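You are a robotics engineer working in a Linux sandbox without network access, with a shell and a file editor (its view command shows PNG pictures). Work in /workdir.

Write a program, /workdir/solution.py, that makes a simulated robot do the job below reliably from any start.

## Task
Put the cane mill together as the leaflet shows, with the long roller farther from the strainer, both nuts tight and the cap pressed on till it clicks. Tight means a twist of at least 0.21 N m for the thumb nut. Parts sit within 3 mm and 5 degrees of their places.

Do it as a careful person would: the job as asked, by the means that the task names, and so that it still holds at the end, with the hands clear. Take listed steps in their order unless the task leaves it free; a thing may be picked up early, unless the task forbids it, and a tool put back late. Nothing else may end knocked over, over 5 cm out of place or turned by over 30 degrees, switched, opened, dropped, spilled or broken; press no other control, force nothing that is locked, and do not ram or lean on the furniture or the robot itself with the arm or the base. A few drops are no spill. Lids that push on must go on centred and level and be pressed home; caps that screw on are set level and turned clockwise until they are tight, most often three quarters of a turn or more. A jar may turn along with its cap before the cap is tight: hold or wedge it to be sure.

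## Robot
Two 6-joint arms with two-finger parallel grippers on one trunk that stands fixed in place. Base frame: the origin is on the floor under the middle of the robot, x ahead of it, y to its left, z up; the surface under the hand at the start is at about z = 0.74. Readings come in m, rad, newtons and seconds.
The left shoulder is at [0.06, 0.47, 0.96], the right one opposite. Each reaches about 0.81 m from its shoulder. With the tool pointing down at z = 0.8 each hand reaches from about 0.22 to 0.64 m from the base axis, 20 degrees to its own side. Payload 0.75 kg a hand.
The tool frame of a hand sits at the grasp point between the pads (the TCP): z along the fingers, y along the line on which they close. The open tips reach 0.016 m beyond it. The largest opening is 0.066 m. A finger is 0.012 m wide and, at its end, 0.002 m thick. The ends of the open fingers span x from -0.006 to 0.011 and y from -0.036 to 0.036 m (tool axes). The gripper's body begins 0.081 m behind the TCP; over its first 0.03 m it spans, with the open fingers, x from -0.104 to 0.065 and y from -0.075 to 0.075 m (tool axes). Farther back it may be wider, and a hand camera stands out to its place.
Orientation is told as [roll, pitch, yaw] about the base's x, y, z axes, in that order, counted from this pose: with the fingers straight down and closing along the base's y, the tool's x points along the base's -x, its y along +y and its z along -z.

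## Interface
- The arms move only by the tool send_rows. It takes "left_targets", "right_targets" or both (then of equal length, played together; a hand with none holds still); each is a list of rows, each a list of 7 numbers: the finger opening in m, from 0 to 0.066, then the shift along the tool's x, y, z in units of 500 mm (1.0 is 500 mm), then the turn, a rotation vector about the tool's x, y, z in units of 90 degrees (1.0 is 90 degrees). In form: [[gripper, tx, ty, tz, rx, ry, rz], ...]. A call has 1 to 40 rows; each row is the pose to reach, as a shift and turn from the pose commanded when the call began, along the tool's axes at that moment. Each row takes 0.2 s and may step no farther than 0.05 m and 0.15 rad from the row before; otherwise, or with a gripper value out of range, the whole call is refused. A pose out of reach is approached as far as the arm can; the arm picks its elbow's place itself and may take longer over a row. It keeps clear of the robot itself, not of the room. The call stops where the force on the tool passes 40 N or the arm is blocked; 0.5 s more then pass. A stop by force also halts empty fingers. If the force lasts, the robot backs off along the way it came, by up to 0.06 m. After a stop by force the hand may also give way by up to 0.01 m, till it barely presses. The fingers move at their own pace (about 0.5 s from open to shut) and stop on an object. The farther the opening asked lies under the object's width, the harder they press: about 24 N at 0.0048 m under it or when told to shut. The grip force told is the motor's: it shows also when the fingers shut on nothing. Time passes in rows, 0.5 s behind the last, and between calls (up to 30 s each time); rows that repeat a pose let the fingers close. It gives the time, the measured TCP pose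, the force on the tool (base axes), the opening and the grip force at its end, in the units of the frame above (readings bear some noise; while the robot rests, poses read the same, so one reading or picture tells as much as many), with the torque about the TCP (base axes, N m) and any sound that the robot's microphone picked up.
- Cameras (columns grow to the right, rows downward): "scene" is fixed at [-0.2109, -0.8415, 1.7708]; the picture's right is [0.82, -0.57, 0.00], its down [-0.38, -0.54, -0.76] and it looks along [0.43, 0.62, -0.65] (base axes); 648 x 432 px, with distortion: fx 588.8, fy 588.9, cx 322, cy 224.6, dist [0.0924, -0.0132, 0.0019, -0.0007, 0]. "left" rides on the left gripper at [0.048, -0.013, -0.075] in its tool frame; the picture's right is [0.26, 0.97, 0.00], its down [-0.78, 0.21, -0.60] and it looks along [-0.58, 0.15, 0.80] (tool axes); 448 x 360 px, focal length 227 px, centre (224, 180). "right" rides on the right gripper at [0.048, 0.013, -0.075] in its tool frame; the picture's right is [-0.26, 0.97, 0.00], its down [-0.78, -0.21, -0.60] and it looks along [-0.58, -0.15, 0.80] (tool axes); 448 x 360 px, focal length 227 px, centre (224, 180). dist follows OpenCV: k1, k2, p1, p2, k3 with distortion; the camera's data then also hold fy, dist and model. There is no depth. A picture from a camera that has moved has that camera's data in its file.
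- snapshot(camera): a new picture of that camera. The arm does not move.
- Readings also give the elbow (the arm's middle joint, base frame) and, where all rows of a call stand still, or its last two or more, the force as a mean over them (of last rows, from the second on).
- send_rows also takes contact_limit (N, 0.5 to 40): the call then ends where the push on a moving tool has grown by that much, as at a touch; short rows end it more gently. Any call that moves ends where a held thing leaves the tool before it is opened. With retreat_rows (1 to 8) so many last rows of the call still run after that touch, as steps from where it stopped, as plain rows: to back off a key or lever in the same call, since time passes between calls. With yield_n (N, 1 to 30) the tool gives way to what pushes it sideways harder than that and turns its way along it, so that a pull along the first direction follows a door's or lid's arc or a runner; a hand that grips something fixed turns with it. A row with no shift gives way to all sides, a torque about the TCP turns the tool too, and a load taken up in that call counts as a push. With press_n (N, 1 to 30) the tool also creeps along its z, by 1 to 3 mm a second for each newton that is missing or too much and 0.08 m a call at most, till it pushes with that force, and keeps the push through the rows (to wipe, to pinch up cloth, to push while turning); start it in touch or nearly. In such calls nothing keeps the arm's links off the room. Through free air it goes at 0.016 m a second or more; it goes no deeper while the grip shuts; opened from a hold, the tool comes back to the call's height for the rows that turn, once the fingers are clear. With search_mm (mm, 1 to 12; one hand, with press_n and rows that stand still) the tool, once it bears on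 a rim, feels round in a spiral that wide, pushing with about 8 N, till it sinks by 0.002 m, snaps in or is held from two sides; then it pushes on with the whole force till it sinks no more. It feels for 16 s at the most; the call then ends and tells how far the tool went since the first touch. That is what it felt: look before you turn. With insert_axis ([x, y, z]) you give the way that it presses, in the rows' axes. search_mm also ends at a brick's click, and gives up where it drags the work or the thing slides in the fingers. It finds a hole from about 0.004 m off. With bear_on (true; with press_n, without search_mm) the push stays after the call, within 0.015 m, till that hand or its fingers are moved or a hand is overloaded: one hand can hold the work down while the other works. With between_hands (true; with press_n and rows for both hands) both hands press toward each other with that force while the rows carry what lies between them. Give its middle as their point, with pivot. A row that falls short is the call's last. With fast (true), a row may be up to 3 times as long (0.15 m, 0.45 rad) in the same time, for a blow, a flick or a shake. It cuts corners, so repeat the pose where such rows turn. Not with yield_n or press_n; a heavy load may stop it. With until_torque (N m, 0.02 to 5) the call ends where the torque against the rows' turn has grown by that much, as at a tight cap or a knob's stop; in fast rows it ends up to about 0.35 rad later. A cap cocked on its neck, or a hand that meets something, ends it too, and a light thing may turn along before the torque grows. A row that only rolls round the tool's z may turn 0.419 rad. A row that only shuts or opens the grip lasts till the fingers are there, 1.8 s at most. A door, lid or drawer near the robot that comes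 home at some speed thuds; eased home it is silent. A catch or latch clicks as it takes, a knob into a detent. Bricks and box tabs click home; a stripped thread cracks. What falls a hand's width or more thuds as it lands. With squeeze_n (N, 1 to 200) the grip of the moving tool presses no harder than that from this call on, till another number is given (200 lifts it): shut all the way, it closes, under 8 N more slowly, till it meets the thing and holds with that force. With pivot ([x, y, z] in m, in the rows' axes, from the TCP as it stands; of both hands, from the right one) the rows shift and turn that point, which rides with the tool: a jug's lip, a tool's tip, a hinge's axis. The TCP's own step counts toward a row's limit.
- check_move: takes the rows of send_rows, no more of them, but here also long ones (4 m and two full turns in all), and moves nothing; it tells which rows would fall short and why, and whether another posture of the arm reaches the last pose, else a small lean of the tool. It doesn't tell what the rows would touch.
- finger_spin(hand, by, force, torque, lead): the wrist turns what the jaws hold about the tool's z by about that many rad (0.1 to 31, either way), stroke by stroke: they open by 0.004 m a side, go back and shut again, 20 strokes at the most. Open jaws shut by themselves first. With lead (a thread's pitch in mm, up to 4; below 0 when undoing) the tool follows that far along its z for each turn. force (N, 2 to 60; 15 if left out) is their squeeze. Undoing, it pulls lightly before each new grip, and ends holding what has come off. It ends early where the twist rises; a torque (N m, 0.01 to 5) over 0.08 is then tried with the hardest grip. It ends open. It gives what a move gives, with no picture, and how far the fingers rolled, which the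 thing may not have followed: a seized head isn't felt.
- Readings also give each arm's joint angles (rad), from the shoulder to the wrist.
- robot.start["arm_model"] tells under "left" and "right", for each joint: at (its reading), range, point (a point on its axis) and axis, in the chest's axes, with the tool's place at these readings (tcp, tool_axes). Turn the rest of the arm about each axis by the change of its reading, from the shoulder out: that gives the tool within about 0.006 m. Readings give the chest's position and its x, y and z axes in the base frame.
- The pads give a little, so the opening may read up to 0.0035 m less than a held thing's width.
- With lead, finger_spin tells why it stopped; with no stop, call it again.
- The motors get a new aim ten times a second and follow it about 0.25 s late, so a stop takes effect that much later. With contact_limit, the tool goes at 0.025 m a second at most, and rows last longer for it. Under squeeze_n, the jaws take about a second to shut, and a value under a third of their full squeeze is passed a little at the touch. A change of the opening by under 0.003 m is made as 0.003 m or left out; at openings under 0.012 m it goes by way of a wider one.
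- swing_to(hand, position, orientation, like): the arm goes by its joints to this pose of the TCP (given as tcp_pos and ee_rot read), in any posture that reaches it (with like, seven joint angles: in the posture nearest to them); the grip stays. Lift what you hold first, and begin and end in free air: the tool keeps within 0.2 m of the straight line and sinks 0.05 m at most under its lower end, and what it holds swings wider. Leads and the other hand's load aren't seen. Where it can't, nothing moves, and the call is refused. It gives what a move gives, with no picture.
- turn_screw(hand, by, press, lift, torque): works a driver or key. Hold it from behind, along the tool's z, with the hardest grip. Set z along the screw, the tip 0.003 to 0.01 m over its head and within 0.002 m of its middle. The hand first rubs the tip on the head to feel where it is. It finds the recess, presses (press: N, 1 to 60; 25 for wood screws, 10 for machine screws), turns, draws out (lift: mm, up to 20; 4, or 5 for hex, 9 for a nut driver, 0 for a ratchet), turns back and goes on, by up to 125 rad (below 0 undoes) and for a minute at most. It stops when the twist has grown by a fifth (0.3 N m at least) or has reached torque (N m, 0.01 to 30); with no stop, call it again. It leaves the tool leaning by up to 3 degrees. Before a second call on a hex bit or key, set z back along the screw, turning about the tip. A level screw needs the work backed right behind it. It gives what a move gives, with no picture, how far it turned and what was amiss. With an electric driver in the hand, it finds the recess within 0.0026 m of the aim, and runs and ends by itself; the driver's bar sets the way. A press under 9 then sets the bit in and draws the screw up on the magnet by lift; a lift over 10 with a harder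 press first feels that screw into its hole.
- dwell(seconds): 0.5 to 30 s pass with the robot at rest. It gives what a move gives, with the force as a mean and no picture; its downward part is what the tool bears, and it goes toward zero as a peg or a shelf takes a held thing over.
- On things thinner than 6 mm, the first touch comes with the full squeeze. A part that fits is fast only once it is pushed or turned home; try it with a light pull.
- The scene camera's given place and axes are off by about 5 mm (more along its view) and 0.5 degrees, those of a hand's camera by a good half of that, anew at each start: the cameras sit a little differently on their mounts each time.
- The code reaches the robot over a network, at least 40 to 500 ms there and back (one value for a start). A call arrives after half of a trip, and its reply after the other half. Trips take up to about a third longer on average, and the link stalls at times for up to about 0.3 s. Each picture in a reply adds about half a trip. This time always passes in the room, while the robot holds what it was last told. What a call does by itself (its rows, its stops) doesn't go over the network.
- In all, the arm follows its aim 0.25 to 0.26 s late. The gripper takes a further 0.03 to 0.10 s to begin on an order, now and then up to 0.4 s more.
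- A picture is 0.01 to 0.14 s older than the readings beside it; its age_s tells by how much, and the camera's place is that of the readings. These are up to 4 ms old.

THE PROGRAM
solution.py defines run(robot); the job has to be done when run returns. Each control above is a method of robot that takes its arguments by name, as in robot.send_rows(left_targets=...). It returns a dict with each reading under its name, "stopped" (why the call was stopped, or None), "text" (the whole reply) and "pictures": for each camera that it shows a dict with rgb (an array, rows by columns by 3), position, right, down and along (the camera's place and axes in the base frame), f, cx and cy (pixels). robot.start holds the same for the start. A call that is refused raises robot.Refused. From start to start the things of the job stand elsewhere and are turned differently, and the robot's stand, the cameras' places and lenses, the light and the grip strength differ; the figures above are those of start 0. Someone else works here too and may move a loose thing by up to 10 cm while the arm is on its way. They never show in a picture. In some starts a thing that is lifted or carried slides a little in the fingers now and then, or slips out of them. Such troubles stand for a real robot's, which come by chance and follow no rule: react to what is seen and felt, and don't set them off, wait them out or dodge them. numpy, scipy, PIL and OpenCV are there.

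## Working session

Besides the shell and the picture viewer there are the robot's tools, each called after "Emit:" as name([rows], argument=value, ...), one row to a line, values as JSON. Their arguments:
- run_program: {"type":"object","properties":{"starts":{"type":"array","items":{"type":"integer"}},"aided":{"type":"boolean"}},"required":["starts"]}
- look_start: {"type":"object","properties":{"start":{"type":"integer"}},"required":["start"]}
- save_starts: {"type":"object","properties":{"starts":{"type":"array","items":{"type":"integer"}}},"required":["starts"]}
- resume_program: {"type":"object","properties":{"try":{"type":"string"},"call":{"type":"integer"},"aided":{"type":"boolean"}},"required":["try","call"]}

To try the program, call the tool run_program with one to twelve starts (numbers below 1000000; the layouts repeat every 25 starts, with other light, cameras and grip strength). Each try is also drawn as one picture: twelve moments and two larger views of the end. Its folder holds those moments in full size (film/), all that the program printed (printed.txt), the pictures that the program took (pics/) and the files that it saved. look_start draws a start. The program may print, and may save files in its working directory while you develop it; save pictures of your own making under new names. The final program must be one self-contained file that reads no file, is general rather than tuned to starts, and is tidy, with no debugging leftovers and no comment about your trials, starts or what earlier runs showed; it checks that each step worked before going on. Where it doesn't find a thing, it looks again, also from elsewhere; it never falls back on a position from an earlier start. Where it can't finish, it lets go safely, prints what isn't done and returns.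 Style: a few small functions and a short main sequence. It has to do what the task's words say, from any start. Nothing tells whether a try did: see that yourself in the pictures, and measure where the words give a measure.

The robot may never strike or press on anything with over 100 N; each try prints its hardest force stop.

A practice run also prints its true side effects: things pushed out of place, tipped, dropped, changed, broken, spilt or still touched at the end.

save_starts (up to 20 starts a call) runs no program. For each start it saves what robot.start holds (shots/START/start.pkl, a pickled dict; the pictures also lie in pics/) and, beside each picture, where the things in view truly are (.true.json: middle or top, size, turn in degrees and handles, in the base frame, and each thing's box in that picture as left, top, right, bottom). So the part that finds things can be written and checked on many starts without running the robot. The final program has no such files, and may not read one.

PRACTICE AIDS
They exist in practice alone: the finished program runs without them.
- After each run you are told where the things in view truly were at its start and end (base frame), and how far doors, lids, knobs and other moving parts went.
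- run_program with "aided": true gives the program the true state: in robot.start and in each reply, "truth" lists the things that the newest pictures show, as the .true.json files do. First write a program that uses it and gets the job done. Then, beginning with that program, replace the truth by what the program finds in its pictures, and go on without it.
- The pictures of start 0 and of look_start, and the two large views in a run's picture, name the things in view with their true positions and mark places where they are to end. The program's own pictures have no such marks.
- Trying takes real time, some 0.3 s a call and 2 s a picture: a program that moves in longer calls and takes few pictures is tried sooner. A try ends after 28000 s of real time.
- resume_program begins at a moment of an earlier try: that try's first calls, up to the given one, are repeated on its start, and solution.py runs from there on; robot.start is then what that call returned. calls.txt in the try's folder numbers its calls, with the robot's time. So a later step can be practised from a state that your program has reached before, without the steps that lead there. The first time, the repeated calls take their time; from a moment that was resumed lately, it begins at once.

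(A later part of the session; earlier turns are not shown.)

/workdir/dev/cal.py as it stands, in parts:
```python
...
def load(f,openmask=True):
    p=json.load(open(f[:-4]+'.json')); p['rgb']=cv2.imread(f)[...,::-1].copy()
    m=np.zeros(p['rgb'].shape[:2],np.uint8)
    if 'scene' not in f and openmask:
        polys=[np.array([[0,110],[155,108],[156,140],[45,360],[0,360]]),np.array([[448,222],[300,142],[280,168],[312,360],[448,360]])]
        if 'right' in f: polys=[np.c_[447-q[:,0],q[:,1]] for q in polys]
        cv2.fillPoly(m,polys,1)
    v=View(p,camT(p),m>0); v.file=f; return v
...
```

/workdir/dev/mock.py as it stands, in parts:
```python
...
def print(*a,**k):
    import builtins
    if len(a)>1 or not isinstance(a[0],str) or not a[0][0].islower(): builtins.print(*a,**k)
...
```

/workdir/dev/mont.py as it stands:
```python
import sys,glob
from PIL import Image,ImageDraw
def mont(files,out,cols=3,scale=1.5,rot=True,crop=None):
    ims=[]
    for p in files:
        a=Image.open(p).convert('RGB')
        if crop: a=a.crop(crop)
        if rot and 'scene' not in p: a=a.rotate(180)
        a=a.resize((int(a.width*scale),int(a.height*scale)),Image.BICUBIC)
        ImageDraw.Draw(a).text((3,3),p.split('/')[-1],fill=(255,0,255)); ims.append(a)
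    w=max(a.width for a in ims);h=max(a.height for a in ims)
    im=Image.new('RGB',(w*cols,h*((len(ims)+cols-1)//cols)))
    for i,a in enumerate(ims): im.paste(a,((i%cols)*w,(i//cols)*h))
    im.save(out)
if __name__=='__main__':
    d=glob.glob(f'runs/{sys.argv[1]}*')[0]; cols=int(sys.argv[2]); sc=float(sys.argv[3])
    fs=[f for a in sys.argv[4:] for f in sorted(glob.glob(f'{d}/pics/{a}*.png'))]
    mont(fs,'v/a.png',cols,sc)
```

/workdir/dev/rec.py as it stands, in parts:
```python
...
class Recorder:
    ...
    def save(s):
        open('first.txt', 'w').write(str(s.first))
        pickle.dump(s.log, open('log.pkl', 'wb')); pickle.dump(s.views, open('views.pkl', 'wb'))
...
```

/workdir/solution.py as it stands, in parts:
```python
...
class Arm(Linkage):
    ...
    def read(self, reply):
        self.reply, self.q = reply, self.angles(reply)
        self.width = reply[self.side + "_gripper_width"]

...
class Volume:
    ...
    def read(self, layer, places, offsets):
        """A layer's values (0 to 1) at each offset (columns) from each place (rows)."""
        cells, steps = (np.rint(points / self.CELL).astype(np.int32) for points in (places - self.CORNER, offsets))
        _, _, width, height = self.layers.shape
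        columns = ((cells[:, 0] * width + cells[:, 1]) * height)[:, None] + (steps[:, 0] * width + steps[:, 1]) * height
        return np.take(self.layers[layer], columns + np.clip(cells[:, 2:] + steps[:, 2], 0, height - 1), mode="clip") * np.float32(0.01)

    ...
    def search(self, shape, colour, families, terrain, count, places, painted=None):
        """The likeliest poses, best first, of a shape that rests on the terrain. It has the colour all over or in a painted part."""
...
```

View /workdir/v/a.png

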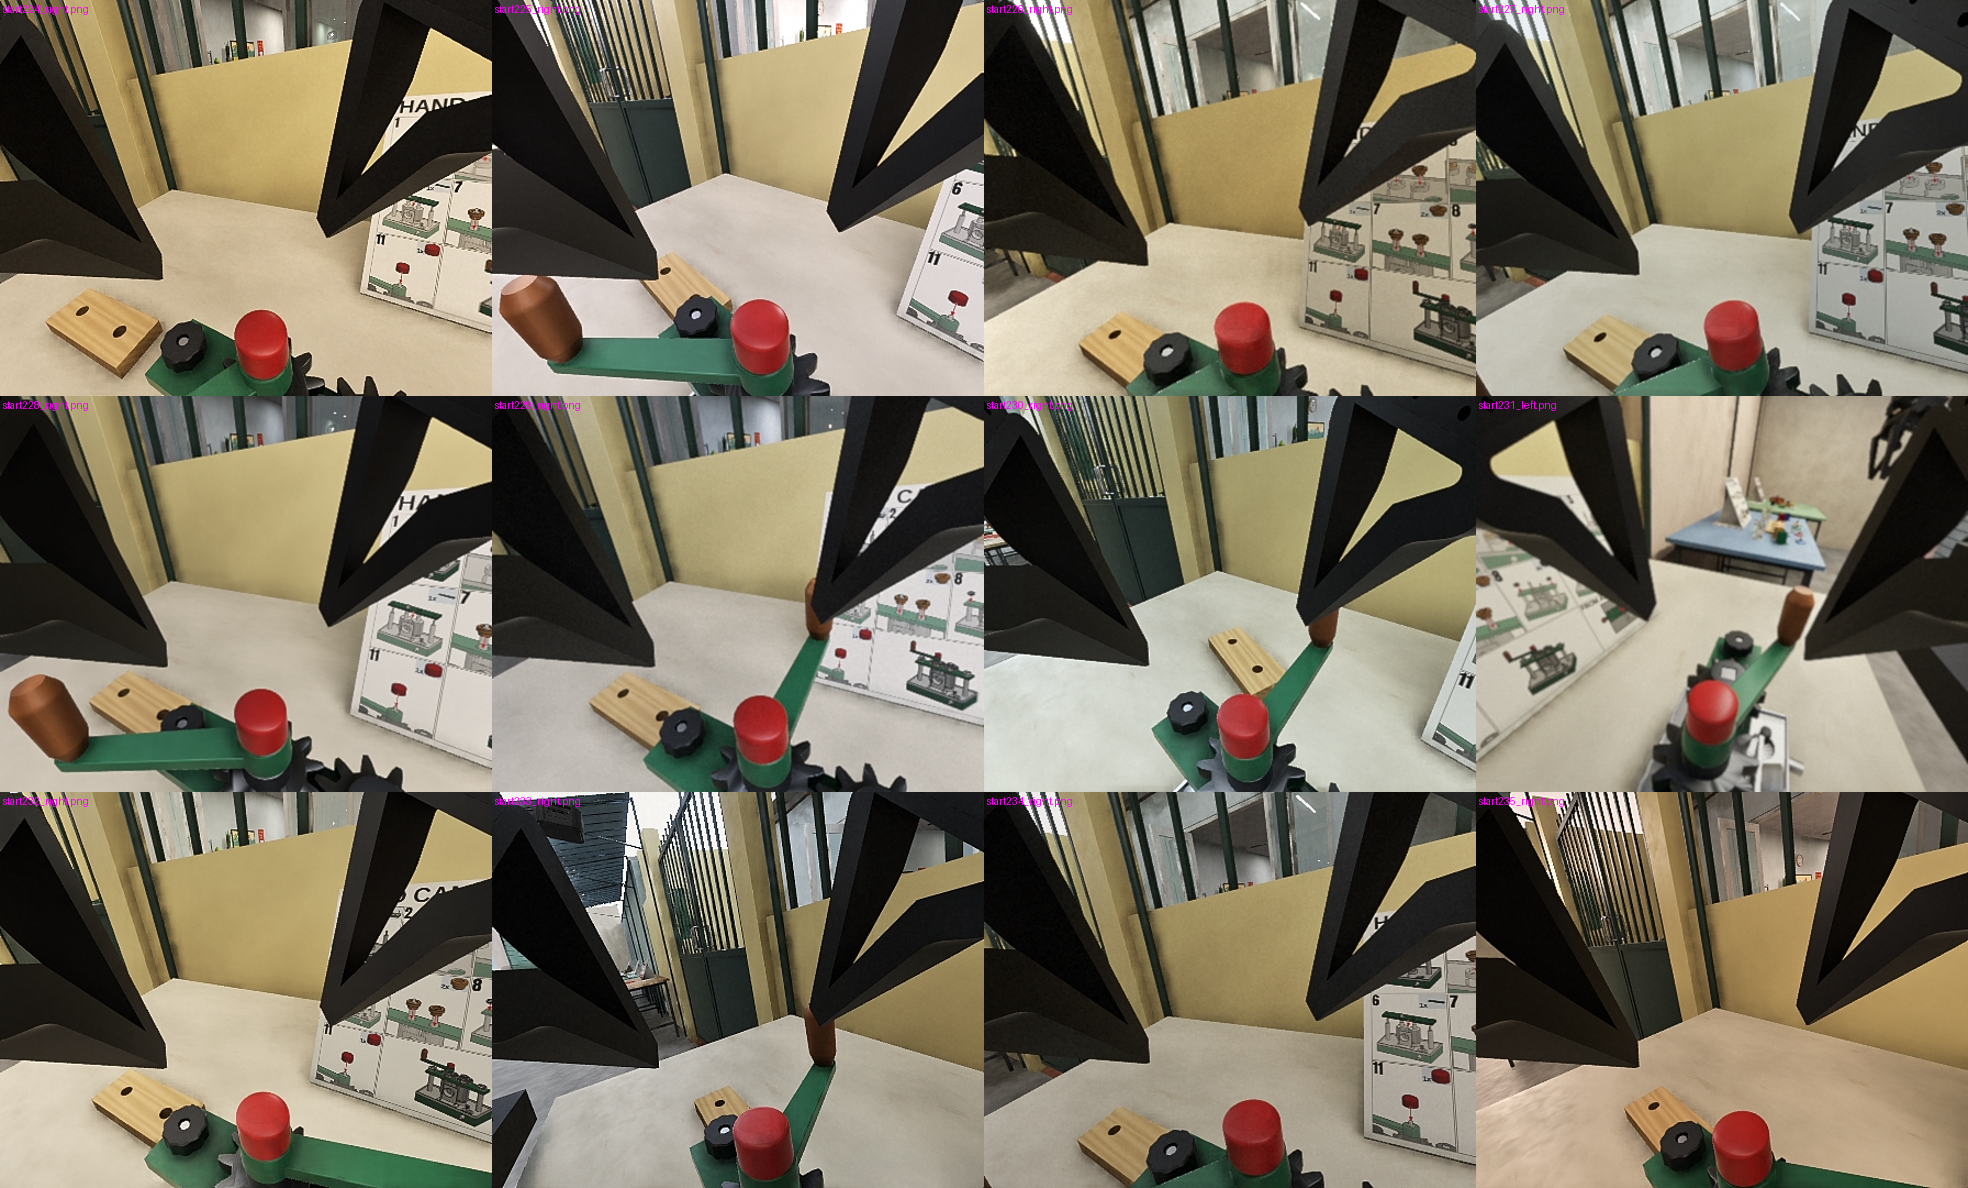

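```bash
cd /workdir; head -c 600 runs/052_start230/calls.txt; echo; grep -n -i "stop\|force" runs/052_start230/calls.txt | cut -c1-220 | head; grep -c -i click runs/052_start2*/calls.txt; grep -n "def press_home" -A48 src/*.py | cut -d- -f3- | cut -c1-190 | grep -v dbg; grep -n "class Tightening" -A100 src/*.py | cut -d- -f3- | cut -c1-190 | grep -v dbg
```

```text
1 4.6 s send_rows
2 9.7 s send_rows
3 10.0 s snapshot
4 14.4 s send_rows
5 14.7 s snapshot
6 17.7 s send_rows
7 17.9 s snapshot
8 21.6 s send_rows
9 21.9 s snapshot
10 25.7 s send_rows
11 26.0 s snapshot
12 29.4 s send_rows
13 29.6 s snapshot
14 33.3 s send_rows
15 33.6 s snapshot
16 42.6 s send_rows
17 46.4 s send_rows
18 46.7 s snapshot
19 50.3 s send_rows
20 50.6 s snapshot
21 54.2 s send_rows
22 54.5 s snapshot
23 64.2 s send_rows
24 67.6 s send_rows
25 70.9 s send_rows
26 71.2 s snapshot
27 75.6 s send_rows
28 75.9 s snapshot
29 78.9 s send_rows
30 79.2 s snapshot
31 82.8 s send_rows
32 8
runs/052_start224/calls.txt:0
runs/052_start225/calls.txt:0
runs/052_start226/calls.txt:0
runs/052_start227/calls.txt:0
runs/052_start228/calls.txt:0
runs/052_start229/calls.txt:0
runs/052_start230/calls.txt:0
runs/052_start231/calls.txt:0
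runs/052_start232/calls.txt:0
runs/052_start233/calls.txt:0
runs/052_start234/calls.txt:0
runs/052_start235/calls.txt:0
src/m_steps.py:177:def press_home(cell, part):
    """Presses a part till it is down, or the cap till it clicks, a little harder each time."""
    arm, droop = stand_over(cell, part), 0.06 * (part.kind == "crank")
    leeway = 0.0014 + 0.0004 * bool(part.seat.shaft) + 0.012 * droop
    for count, force in enumerate(PRESSES[part.kind][3] + (0,)):
        place, T = inspect(cell, arm, part)
        flat = count and (T - place)[2, 3] < leeway + 0.00035 * count and tilt_of(inverse(place) @ T) < 0.026 + 0.007 * count + droop
        if any(hand.clicked for hand in cell.arms) if part.kind == "cap" else flat:
            return
        if force:
            press(arm, T, part.kind, force)
    if part.kind != "cap" and (T - place)[2, 3] > 0.0045 and (part.kind == "gear" or cell.setbacks >= 1):
        part.unseat(inverse(place) @ T, "sticks too high")
    raise Setback(f"the {part.kind} does not go home")


def check_seated(cell, part):
    """Makes sure that a part has come down in its seat; if not, it counts as loose again."""
    arm = cell.busy if cell.setbacks == 0 else stand_over(cell, part)
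    for _ in range(2):
        place, T = inspect(cell, arm, part)
        if (T - place)[2, 3] < 0.003:
            return
        arm = stand_over(cell, part)
    if part.kind in PRESSES and (T - place)[2, 3] < 0.008:
        return press_home(cell, part)
    part.unseat(inverse(place) @ T, "sits too high")
src/n_nuts.py:38:class Tightening:
    """Turns a nut down its post: in long strokes while it is high, then in short steps, reading the twist."""

    def __init__(self, cell, nut):
        self.cell, self.nut, (self.arm, self.stroke) = cell, nut, plan_stroke(cell, nut)
        self.at, self.last, self.narrowest, self.slips = len(self.stroke) // 2, len(self.stroke) - 1, OPEN, 0
        self.idle = np.ptp(self.arm.backward(nut.pose @ self.stroke, 0.01), axis=0) < 0.02
        cell.use(self.arm)
        cell.travel(self.arm, raised(nut.pose, THREAD + 0.025) @ self.stroke[self.at], cell.terrain())
        self.measure()

    def measure(self):
        """Looks at the nut. Its height is counted from the turns made, unless it is seen to be quite another."""
        nut, planned = self.nut, self.nut.pose
        self.place, T = inspect(self.cell, self.arm, nut)
        nut.pose, height = planned, (T - self.place)[2, 3] - 0.001
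        if height > THREAD + 0.004:
            nut.unseat(pose(height * UP), "is not on its thread")
        if abs(height - nut.height) > 0.003:
            nut.height = max(height, 0)

    @property
    def push(self):
        """How far the held nut is pushed down while its thread may have yet to catch."""
        return 0.004 * (self.arm.opening == 0 and self.nut.height > THREAD - 2 * np.pi * LEAD)

    def tool_at(self, index):
        return raised(self.place, max(self.nut.height, 0) - self.push) @ self.stroke[index]

    def swing(self, end, **options):
        """Goes along the stroke. Joints that have no part in it are eased, lest they creep."""
        arm, way = self.arm, 1 if end > self.at else -1
        path = [np.where(self.idle, arm.wanted, arm.readings_for(self.tool_at(index))) for index in range(self.at, end + way, way)[1:]]
        arm.heading, self.at = arm.heading * ~self.idle, end
        arm.follow(path, pace=0.95, **options)

    def let_go(self):
        if self.push and (self.arm.tool - self.tool_at(self.at))[2, 3] > self.push + 0.0025:
            self.arm.relax()
            self.arm.nudge(self.tool_at(self.at), free=False)
        self.arm.grip(NUT_OPENING, 1)
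        self.arm.relax()

    def regrip(self):
        self.let_go()
        self.swing(0)
        for _ in range(5):
            if np.linalg.norm(difference(self.arm.tool @ pose(PAD), self.tool_at(0) @ pose(PAD))[:3]) < 0.0025:
                break
            self.arm.nudge(self.tool_at(0), leeway=(0.008, 0.05))
        self.arm.grip(0, 1)
        if not 0.025 < self.arm.width < 0.033:
            raise Setback("the fingers missed the nut")
        self.narrowest = OPEN
        if self.push:
            self.arm.glide(raised(self.arm.tool, -self.push), free=False)

    def count_slips(self):
        """A nut that is down and stands still spreads the fingers as its lobes pass, or works its way out from between the pads."""
        width = self.arm.width
        spread, escaping = width > self.narrowest + 0.001 and self.nut.height < 0.0005, width < 0.0267 <= self.narrowest < OPEN
        self.slips, self.narrowest = self.slips + spread, width if spread else min(self.narrowest, width)
        if escaping:
            self.let_go()

    def turn(self, steps):
        """Turns the nut by at most so many steps. Gives the twist (N m) at the end."""
        if self.at == self.last or self.arm.opening > 0:
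            self.regrip()
        first, steps = self.at, min(steps, self.last - self.at)
        try:
            self.swing(first + steps, free=False, **({"until_torque": 0.2} if steps > 2 else {}))
            twist = self.arm.reply[self.arm.side + "_wrist_torque"][2]
            self.count_slips()
        except Setback:
            self.at = int(np.argmax(np.sum(self.stroke[:, :3, :3] * (inverse(self.place) @ self.arm.tool)[:3, :3], (1, 2))))
            twist = FIRM_TWIST
            self.let_go()
        self.nut.height -= (self.at - first) * STROKE_STEP * LEAD
        return twist

    def run(self):
        """Turns till the twist is high, or till the pads slip over the lobes, having twisted as hard as they can."""
        twists = np.zeros(1)
        self.arm.glide(self.tool_at(self.at), NUT_OPENING)
        while not is_tight(twists) and self.slips < 3 and self.nut.height > -0.002:
            free_run = int((self.nut.height / LEAD - 1.8) / STROKE_STEP)
            twists = np.r_[twists, self.turn(1 if twists[-6:].max() > FIRM_TWIST - 0.04 else max(free_run, 2))]
        tight = self.nut.height > -0.002
        self.nut.height = max(self.nut.height, 0)
        self.let_go()
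        self.arm.follow(self.arm.column(self.arm.q)[1:3], OPEN)
        self.measure()
        if not tight or self.nut.height > 0.002:
            raise Setback("the nut is not tight yet")
```

View /workdir/runs/052_start225/film.png

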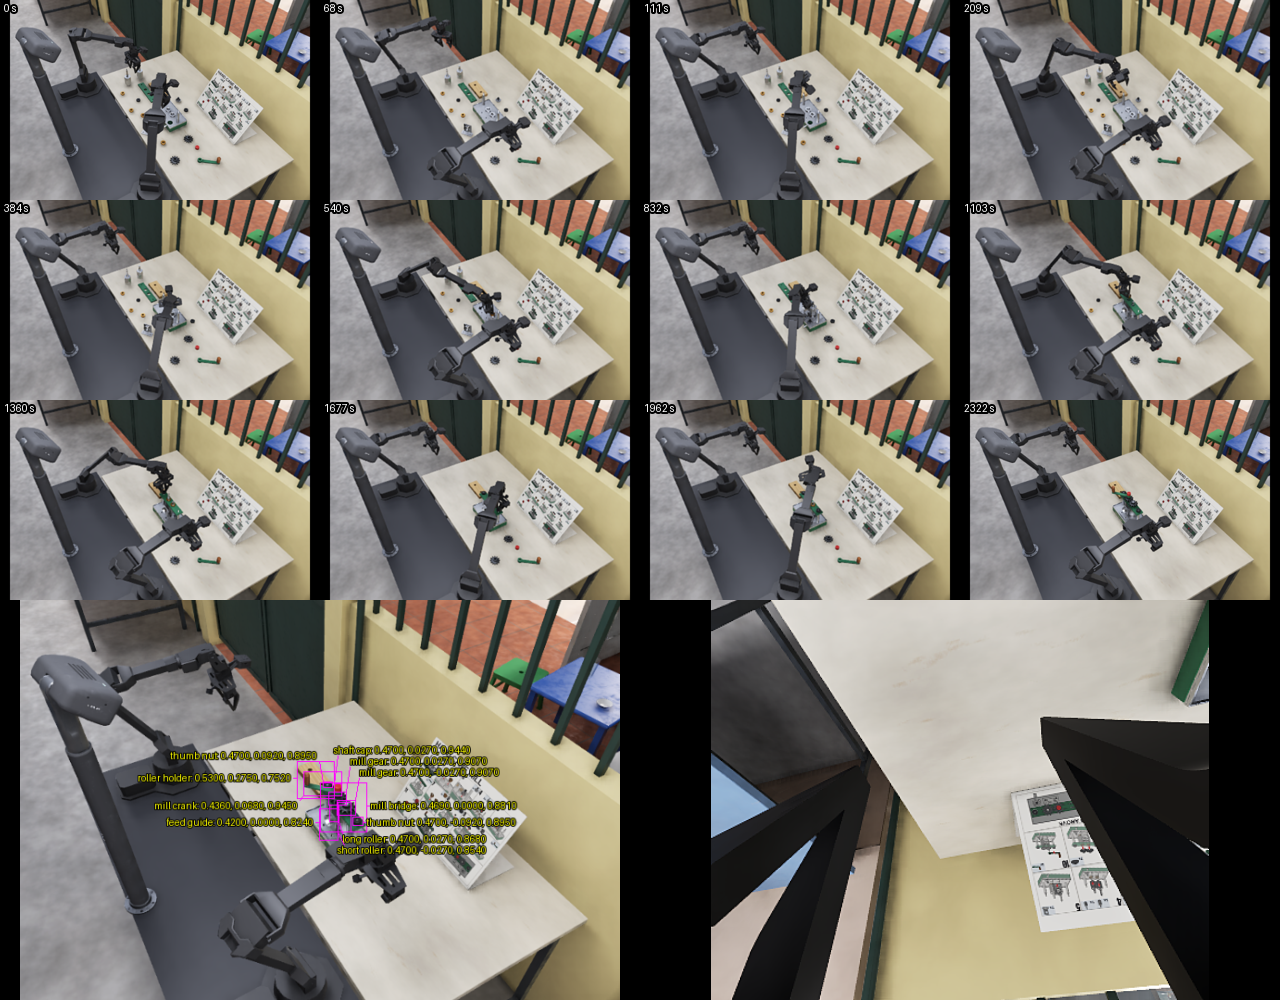

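```bash
cd /workdir; ls runs/052_start225/pics/*.png | sed 's/.*\///' | sort -n | tail -32 | tr '\n' ' '; python - <<'E'
import glob,os,json,sys
import numpy as np
from PIL import Image
sys.path.insert(0,'dev')
from mont import mont
fs=sorted(glob.glob('runs/052_start225/pics/*.png'),key=lambda f:int(os.path.basename(f).split('_')[0]))
P=np.array([0.424,-0.072,0.80]); out=[]
for f in fs[::-1]:
    j=json.load(open(f[:-4]+'.json'))
    d=P-np.array(j['position']); z=d@np.array(j['along'])
    u=j['cx']+j['f']*(d@np.array(j['right']))/z; v=j['cy']+j['f']*(d@np.array(j['down']))/z
    if z>0 and 40<u<408 and 40<v<330 and j['position'][0]<0.45:
        im=Image.open(f).crop((int(u-70),int(v-70),int(u+70),int(v+70))).resize((420,420),Image.LANCZOS); g='/tmp/c_'+os.path.basename(f); im.save(g); out.append(g)
    if len(out)==8: break
print(out)
mont(out,'/workdir/v/a.png',4,1.0)
E
```

```text
702_right.png 707_right.png 709_right.png 713_right.png 717_right.png 727_right.png 731_right.png 733_right.png 739_right.png 743_right.png 746_right.png 753_right.png 755_right.png 763_right.png 767_right.png 769_right.png 774_right.png 778_right.png 780_right.png 785_right.png 792_right.png 794_right.png 799_right.png 808_right.png 812_right.png 814_right.png 819_right.png 823_right.png 825_right.png 831_right.png 839_right.png 848_right.png ['/tmp/c_613_right.png', '/tmp/c_589_left.png', '/tmp/c_508_left.png', '/tmp/c_369_left.png', '/tmp/c_364_left.png', '/tmp/c_362_left.png', '/tmp/c_334_right.png', '/tmp/c_329_right.png']
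```

View /workdir/v/a.png

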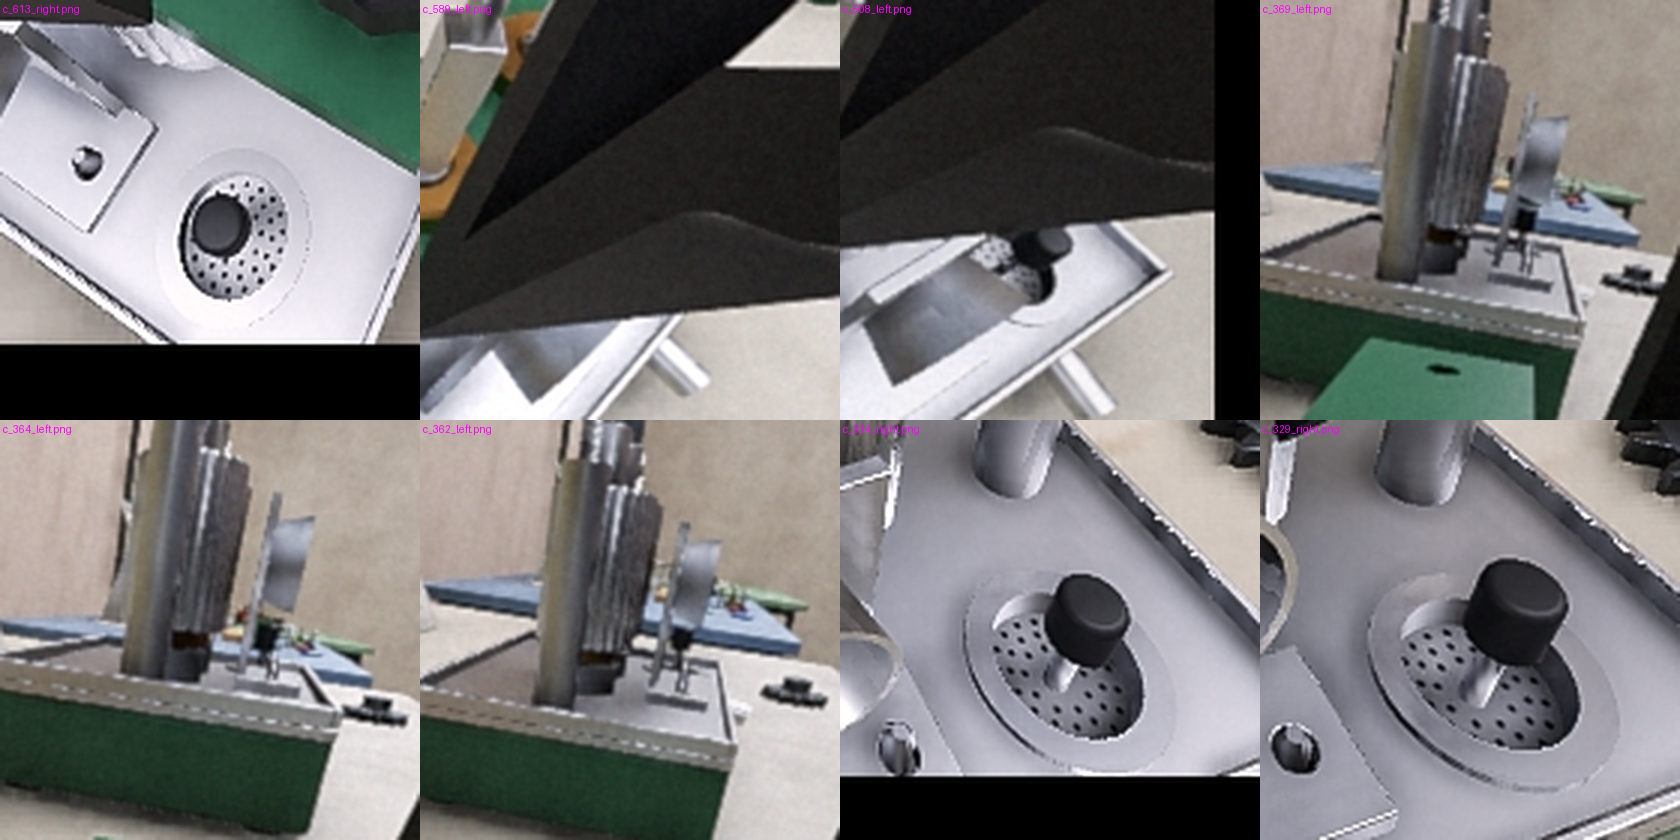

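```bash
cd /workdir; cmp solution.py dev/final_052.py && echo same; grep -n "def is_tight" -B6 -A8 solution.py | cut -c1-200; grep -h -i "twists\|tight" runs/050_start*/dbg.txt | cut -c1-200 | head -24; grep -n -i "trial\|start [0-9]\|earlier\|debug\|todo\|truth\|practice\|run [0-9]\|imwrite\|\.save\|pickle\|open(" solution.py | cut -c1-160; head -22 solution.py | cut -c1-170; grep -n "^def press(" -A22 solution.py | cut -c1-180
```

```text
same
2120-    _, arm, stroke = max(choices, key=lambda choice: choice[0] if len(choice[2]) > 3 else -99)
2121-    if len(stroke) <= 3:
2122-        raise Setback("the nut is out of reach")
2123-    return arm, stroke
2124-
2125-
2126:def is_tight(twists):
2127-    """Whether the twists read so far (N m) end high, over what friction in the joints makes them read anyway."""
2128-    risen = twists - max(np.median(twists), 0.06)
2129-    return twists[-1] > TIGHT_TWIST or np.all(risen[-3:] > 0.25) or np.sum(twists[-24:] > FIRM_TWIST) >= 5
2130-
2131-
2132-class Tightening:
2133-    """Turns a nut down its post: in long strokes while it is high, then in short steps, reading the twist."""
2134-
import collections
import contextlib
import copy
import functools
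import itertools

import cv2
import numpy as np
from scipy import ndimage
from scipy.spatial.transform import Rotation


class Setback(Exception):
    """A step did not go as meant."""


# ---------------------------------------------------------------- poses
# Poses are 4 x 4 matrices; lengths are in metres unless a name or a comment says mm.

MM = 1e-3
TABLE_Z = 0.74
UP = np.array([0.0, 0.0, 1.0])
2052:def press(arm, T, kind, force):
2053-    """Sets the fingertips down on a part in this pose, toward its high side, leans on it and rises again."""
2054-    (top, opening, sways, _), axes = PRESSES[kind], arm.tool[:3, :3]
2055-    ahead = unit(np.cross(axes[:, 1], UP))
2056-    ahead *= np.sign(ahead @ arm.outward(T))
2057-    point, tip = apply(T, top * MM * UP) + ahead * np.clip(-0.08 * T[:3, 2] @ ahead, -0.005, 0.005) * bool(sways), lowest_corner(axes)
2058-    tool = pose(point - axes @ tip, axes)
2059-    arm.glide(raised(tool, 0.012), max(opening * MM, 0.034 * bool(sways)))
2060-    arm.nudge(raised(tool, 0.006), tip, opening=opening * MM)
2061-    arm.nudge(raised(tool, 0.002), tip)
2062-    arm.nudge(raised(tool, -0.002), tip)
2063-    arm.lean(force, tip, [ahead * sway * MM for sway in sways])
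2064-    arm.glide(raised(arm.tool, 0.01))
2065-    arm.glide(raised(tool, 0.035), OPEN)
2066-
2067-
2068-def press_home(cell, part):
2069-    """Presses a part till it is down, or the cap till it clicks, a little harder each time."""
2070-    arm, droop = stand_over(cell, part), 0.06 * (part.kind == "crank")
2071-    leeway = 0.0014 + 0.0004 * bool(part.seat.shaft) + 0.012 * droop
2072-    for count, force in enumerate(PRESSES[part.kind][3] + (0,)):
2073-        place, T = inspect(cell, arm, part)
2074-        flat = count and (T - place)[2, 3] < leeway + 0.00035 * count and tilt_of(inverse(place) @ T) < 0.026 + 0.007 * count + droop
```

```bash
cd /workdir; grep -n "TIGHT_TWIST" solution.py | head -2; grep -n "P(" src/n_nuts.py | cut -c1-220; python - <<'E'
import glob,re
for d in sorted(glob.glob('runs/050_start*')):
    L=open(d+'/dbg.txt').read().splitlines()
    idx=[i for i,l in enumerate(L) if re.search(r'\bturn\b',l)]
    groups=[];
    for i in idx:
        if groups and i-groups[-1][-1]<8 and not any('=====' in l for l in L[groups[-1][-1]:i]): groups[-1].append(i)
        else: groups.append([i])
    for g in groups[:4]:
        print(d[-3:],len(g),' | '.join(' '.join(L[i].split()[1:])[:48] for i in g[-3:]))
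E
```

```text
2100:STROKE_STEP, FIRM_TWIST, TIGHT_TWIST = 0.1, 0.3, 0.42
2129:    return twists[-1] > TIGHT_TWIST or np.all(risen[-3:] > 0.25) or np.sum(twists[-24:] > FIRM_TWIST) >= 5
45:        P(' stroke', self.arm.side, len(self.stroke), 'tilt %.0f' % np.degrees(np.pi - tilt_of(self.stroke[0])))  # dbg
118:        P(' turned', steps, mm(self.nut.height), 'w', mm(self.arm.width), mm(difference(self.arm.tool, self.tool_at(self.at))[:3]), twist)  # dbg
300 2 turn long roller [ 0.4 -0.2 -0.5 -0.1 0.1 -40.8] | turn short roller [-1.6 -0.2 -0.2 0. -0.4 32. ] 
300 2 turn long roller [ 0.3 -0. 0.4 -0. 0.1 37.9] f 0 | turn long roller [ 0.1 -0.2 0.1 -1.1 0.9 -2.9] f
300 6 turn short roller [ -1.3 -0.6 -0.5 1.3 -0.3 -114 | turn long roller [-0.1 0.1 -0.4 -0.1 0. 13.5] f  | turn short roller [-0.7 -0.4 -0.1 0.1 -0.2 97.1]
300 2 turn short roller [ -1.5 -0.3 -0.2 0.5 -1. 115.1 | turn short roller [-1.4 -0.2 0.1 0.1 -0.3 2.5] f
301 2 turn long roller [ 0. -0.1 0. 0. -0. 16.1] f 0.6 | turn short roller [-0. -0. -0.1 -0. -0. 5.3] f 0
301 2 turn long roller [ 0.1 0.1 -0.1 -0. -0. -21.8] f | turn long roller [ 0.1 0.3 -0.1 -0.1 -0. 4.9] f 
301 4 turn short roller [ -0.1 -0.1 0.1 0. -0. -58.6]  | turn long roller [ 0.2 0.3 0.2 1.1 -0.6 -74.8] f | turn short roller [-0.6 -0.1 0.2 -1.1 0.8 93.1] 
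301 2 turn short roller [ 0. 0. 0. -3.4 2.9 -785.4] f  | turn short roller [ 0. 0. 0. -3.2 2.1 -785.4] f 
303 2 turn long roller [ 0.2 0.2 -0. -2.5 -0.3 -75.2]  | turn short roller [ -0.1 -0.4 0.1 -2.4 -0.4 -33.
303 2 turn long roller [ 0.5 -0.4 -0.1 -0. 0.1 11. ] f | turn long roller [ 0.4 -0.3 -0.1 0. 0.1 6.8] f 0
303 4 turn short roller [-0.4 0. -0.1 -0. -0.1 38.5] f | turn long roller [ 0.2 -0.1 -0.4 0. 0. 14. ] f 0 | turn short roller [-0.4 -0.2 0.2 0.1 -0.1 22. ] 
303 2 turn short roller [ -0.3 -0.3 -0.1 -0.5 -0.5 -28 | turn short roller [-0.4 -0.1 -0.2 0. -0.1 -6.6] 
304 2 turn long roller [-0.1 -0.2 0. 0. -0. 68.9] f 0. | turn short roller [ -0.1 0.1 -0.3 -0.4 -0. -34.8
304 3 turn long roller [-0.3 0.3 -0.2 -0.1 -0. 10.2] f | turn long roller [-0.4 0.1 -0.1 0. -0.1 -8.7] f  | turn long roller [ -0.2 0.4 -0.1 3.7 -1. -45.1] 
304 4 turn short roller [ 0.2 0.2 -0.2 0.6 -0.7 115.2] | turn long roller [ -0.3 0. -0.3 -0.9 0.4 -11.6]  | turn short roller [-0.1 -0. -0.2 0. -0. 0.6] f 0
304 2 turn short roller [ -0. 0. 0. -0. -0. -14.3] f 0 | turn short roller [-0. 0.2 -0.1 -0. 0. -4. ] f 0
311 2 turn long roller [-0.2 -0.2 0. -3. 0.1 35.8] f 0 | turn short roller [ 0.2 -0.1 -0.2 0.1 0.2 -41.9]
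311 2 turn long roller [-0.3 -0.1 0.2 -1.2 -0.6 22.4]  | turn long roller [-0.3 -0. 0.3 -0.1 -0. -6.5] f 
311 4 turn short roller [ 0.5 0.2 0.2 -0. 0.1 -33.2] f | turn long roller [-0.2 0. -0.4 -0.1 1.2 4.6] f 0 | turn short roller [ 0.3 0.5 -1.1 -0.3 1.3 147.6]
311 2 turn short roller [ -0.4 0.1 -0. -0.1 0.2 -78.9] | turn short roller [-0.5 0.2 -0.4 -0. -0.1 61.8] 
312 2 turn long roller [ -0. -0.3 -0.9 -2. 1. -111.9]  | turn short roller [ 1.2 0.6 -0.7 -0.1 0.3 82.3] 
312 2 turn long roller [ 1.6 0.2 -0.3 -2.7 1.3 66.9] f | turn long roller [ 1.5 0.1 -0.5 -3. 1.3 40.1] f 
312 8 turn short roller [ 2.2 -0.2 -0.7 0. 0.5 -67.5]  | turn long roller [ 0.2 -0.1 -0.3 0. 0.1 -54. ] f | turn short roller [ 1.9 -0.3 -0.5 0.1 0.5 -56.8]
312 2 turn short roller [ 0.7 -0.7 -0.2 0.2 0.2 115.8] | turn short roller [ -0.3 -0.3 -0.4 -2.4 0.7 324.
313 2 turn long roller [-0.1 0.3 -0.1 1.3 0.3 -7.3] f  | turn short roller [ 0.2 -0. 0.3 0. 0. -59.5] f 0
313 2 turn long roller [ 0. 0.1 0.2 0.2 0.1 -17.2] f 0 | turn long roller [-0. -0.1 0. 0. -0.1 -0.9] f 0.
313 6 turn short roller [ 0.3 0.1 -0.4 -0. 0.1 -27.2]  | turn long roller [-0.3 0.2 -0.9 0.9 -0.5 13.1] f | turn short roller [ 0.1 0.1 -0.4 -1.1 0.3 -78.4]
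313 2 turn short roller [ 0.2 0. 0.1 -0.9 -1.6 -89.9]  | turn short roller [ 0.6 0.3 0. 0.2 1. 153.5] f 0
318 2 turn long roller [ 0.3 -0.3 -0.3 -0.6 -1.4 -65.4 | turn short roller [ 0.1 -0.2 0.1 -0.6 -1.5 -52. 
318 2 turn long roller [ 0.1 0.1 -0. -1.2 -0.8 -1.1] f | turn long roller [ -0.2 0.3 -0.2 -0.5 2.2 -13.9]
318 6 turn short roller [-0.6 0. -0.2 0. -0.2 -1.9] f  | turn long roller [ -0.1 0. 0.1 1. -0.6 -58.5] f  | turn short roller [-0.1 -0. 0.1 -0. -0.1 -3.4] f
318 2 turn short roller [ -0. -0.1 -0.2 0. -0. -45.5]  | turn short roller [-0.1 -0.2 -0.2 0. -0. 32.4] f
321 2 turn long roller [ -0.1 -0.2 0.2 2.2 2.3 -15.2]  | turn short roller [ 0.2 -0.3 0.2 -1.4 -2.8 -4.1]
321 2 turn long roller [ 0.1 0.3 -0.2 3. 0.6 -14.1] f  | turn long roller [-0. 0.2 0.1 -0. -0. -0.6] f 0.
321 6 turn short roller [-0.2 -0.2 -0. 0.1 -0. 77.4] f | turn long roller [ 0.2 0.2 -0.4 -1. 1.5 124.3] f | turn short roller [ -0.2 -0.4 0.4 1.4 -1.3 -32.6
321 2 turn short roller [ -0.3 0. -0.1 -0. -0.1 -25.7] | turn short roller [ -0.7 -0.2 -0. 0.1 -0.2 -36.7
324 2 turn long roller [ 0. 0.1 -0.1 1. -0.2 4.5] f 0. | turn short roller [ -0. -0.4 0.1 0.1 -0. -52.2] 
324 2 turn long roller [ 0.3 -0.1 -0. -1.1 -1.1 -33.7] | turn long roller [ -0.1 -0. -0.4 -0. -0.1 111.1]
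324 4 turn short roller [-0. 0.2 -0.7 -0.5 -0.6 5.8] f | turn long roller [-0. 0.1 0.2 0. -0. 13.6] f 0.6 | turn short roller [-0.2 0.1 -0.3 -0.5 -1.4 52.2]
324 2 turn short roller [ -0.2 0.1 -0.5 -1. -0.6 -83.1 | turn short roller [ -0.1 0.1 -0.5 -0. -0.1 -24.8
344 2 turn long roller [-0. 0. -0. -3.2 -0.2 21.9] f 0 | turn short roller [ 0.1 -0.1 -0.1 0. 0.1 5.7] f 
344 2 turn long roller [-0.2 0.3 -0.8 -3.4 1.4 96.4] f | turn long roller [ 0.2 0.2 -0. -0. 0. 36.3] f 0.
344 4 turn short roller [ -0.7 -0.7 0.2 0.2 -0.1 -16.8 | turn long roller [ 0.1 0. -0.4 0. -0. -43.7] f 0 | turn short roller [ -0.7 -0.5 -0.8 0.1 -0.2 -15.
344 2 turn short roller [-0.5 -0.2 -1. 0.1 -0.2 35.1]  | turn short roller [-0.2 -0. -0.1 1.1 -0.1 41.6] 
```

```bash
cd /workdir; python - <<'E'
import glob,re
for d in sorted(glob.glob('runs/050_start*')):
    cur=None; out=[]
    for l in open(d+'/dbg.txt'):
        if ' stroke ' in l: cur=[]; out.append(cur)
        elif ' turned ' in l and cur is not None:
            try: cur.append(float(l.split()[-1]))
            except ValueError: pass
    if out: print(d[-3:],' || '.join('max %.2f last %s'%(max(c),' '.join('%.2f'%x for x in c[-3:])) for c in out if c))
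E
```

```text
300 max 0.50 last 0.25 0.40 0.50 || max 0.50 last 0.33 0.39 0.50
301 max 0.55 last 0.07 0.32 0.55 || max 0.44 last 0.22 0.36 0.44
303 max 0.43 last 0.27 0.41 0.43 || max 0.43 last 0.12 0.32 0.43
304 max 0.43 last 0.07 0.23 0.43 || max 0.53 last 0.27 0.41 0.53
311 max 0.54 last 0.05 0.27 0.54 || max 0.45 last 0.15 0.35 0.45
312 max 0.44 last 0.07 0.20 0.44 || max 0.46 last 0.09 0.25 0.46
313 max 0.49 last 0.12 0.25 0.49 || max 0.44 last 0.13 0.35 0.44
318 max 0.53 last 0.08 0.28 0.53 || max 0.45 last 0.14 0.30 0.45
321 max 0.49 last 0.36 0.42 0.49 || max 0.48 last 0.32 0.42 0.48
324 max 0.44 last 0.34 0.37 0.44 || max 0.48 last 0.18 0.40 0.48
344 max 0.43 last 0.36 0.30 0.43 || max 0.41 last 0.39 0.41 0.40
```

```bash
cd /workdir; cmp solution.py dev/final_052.py && echo same
```

```text
same
```

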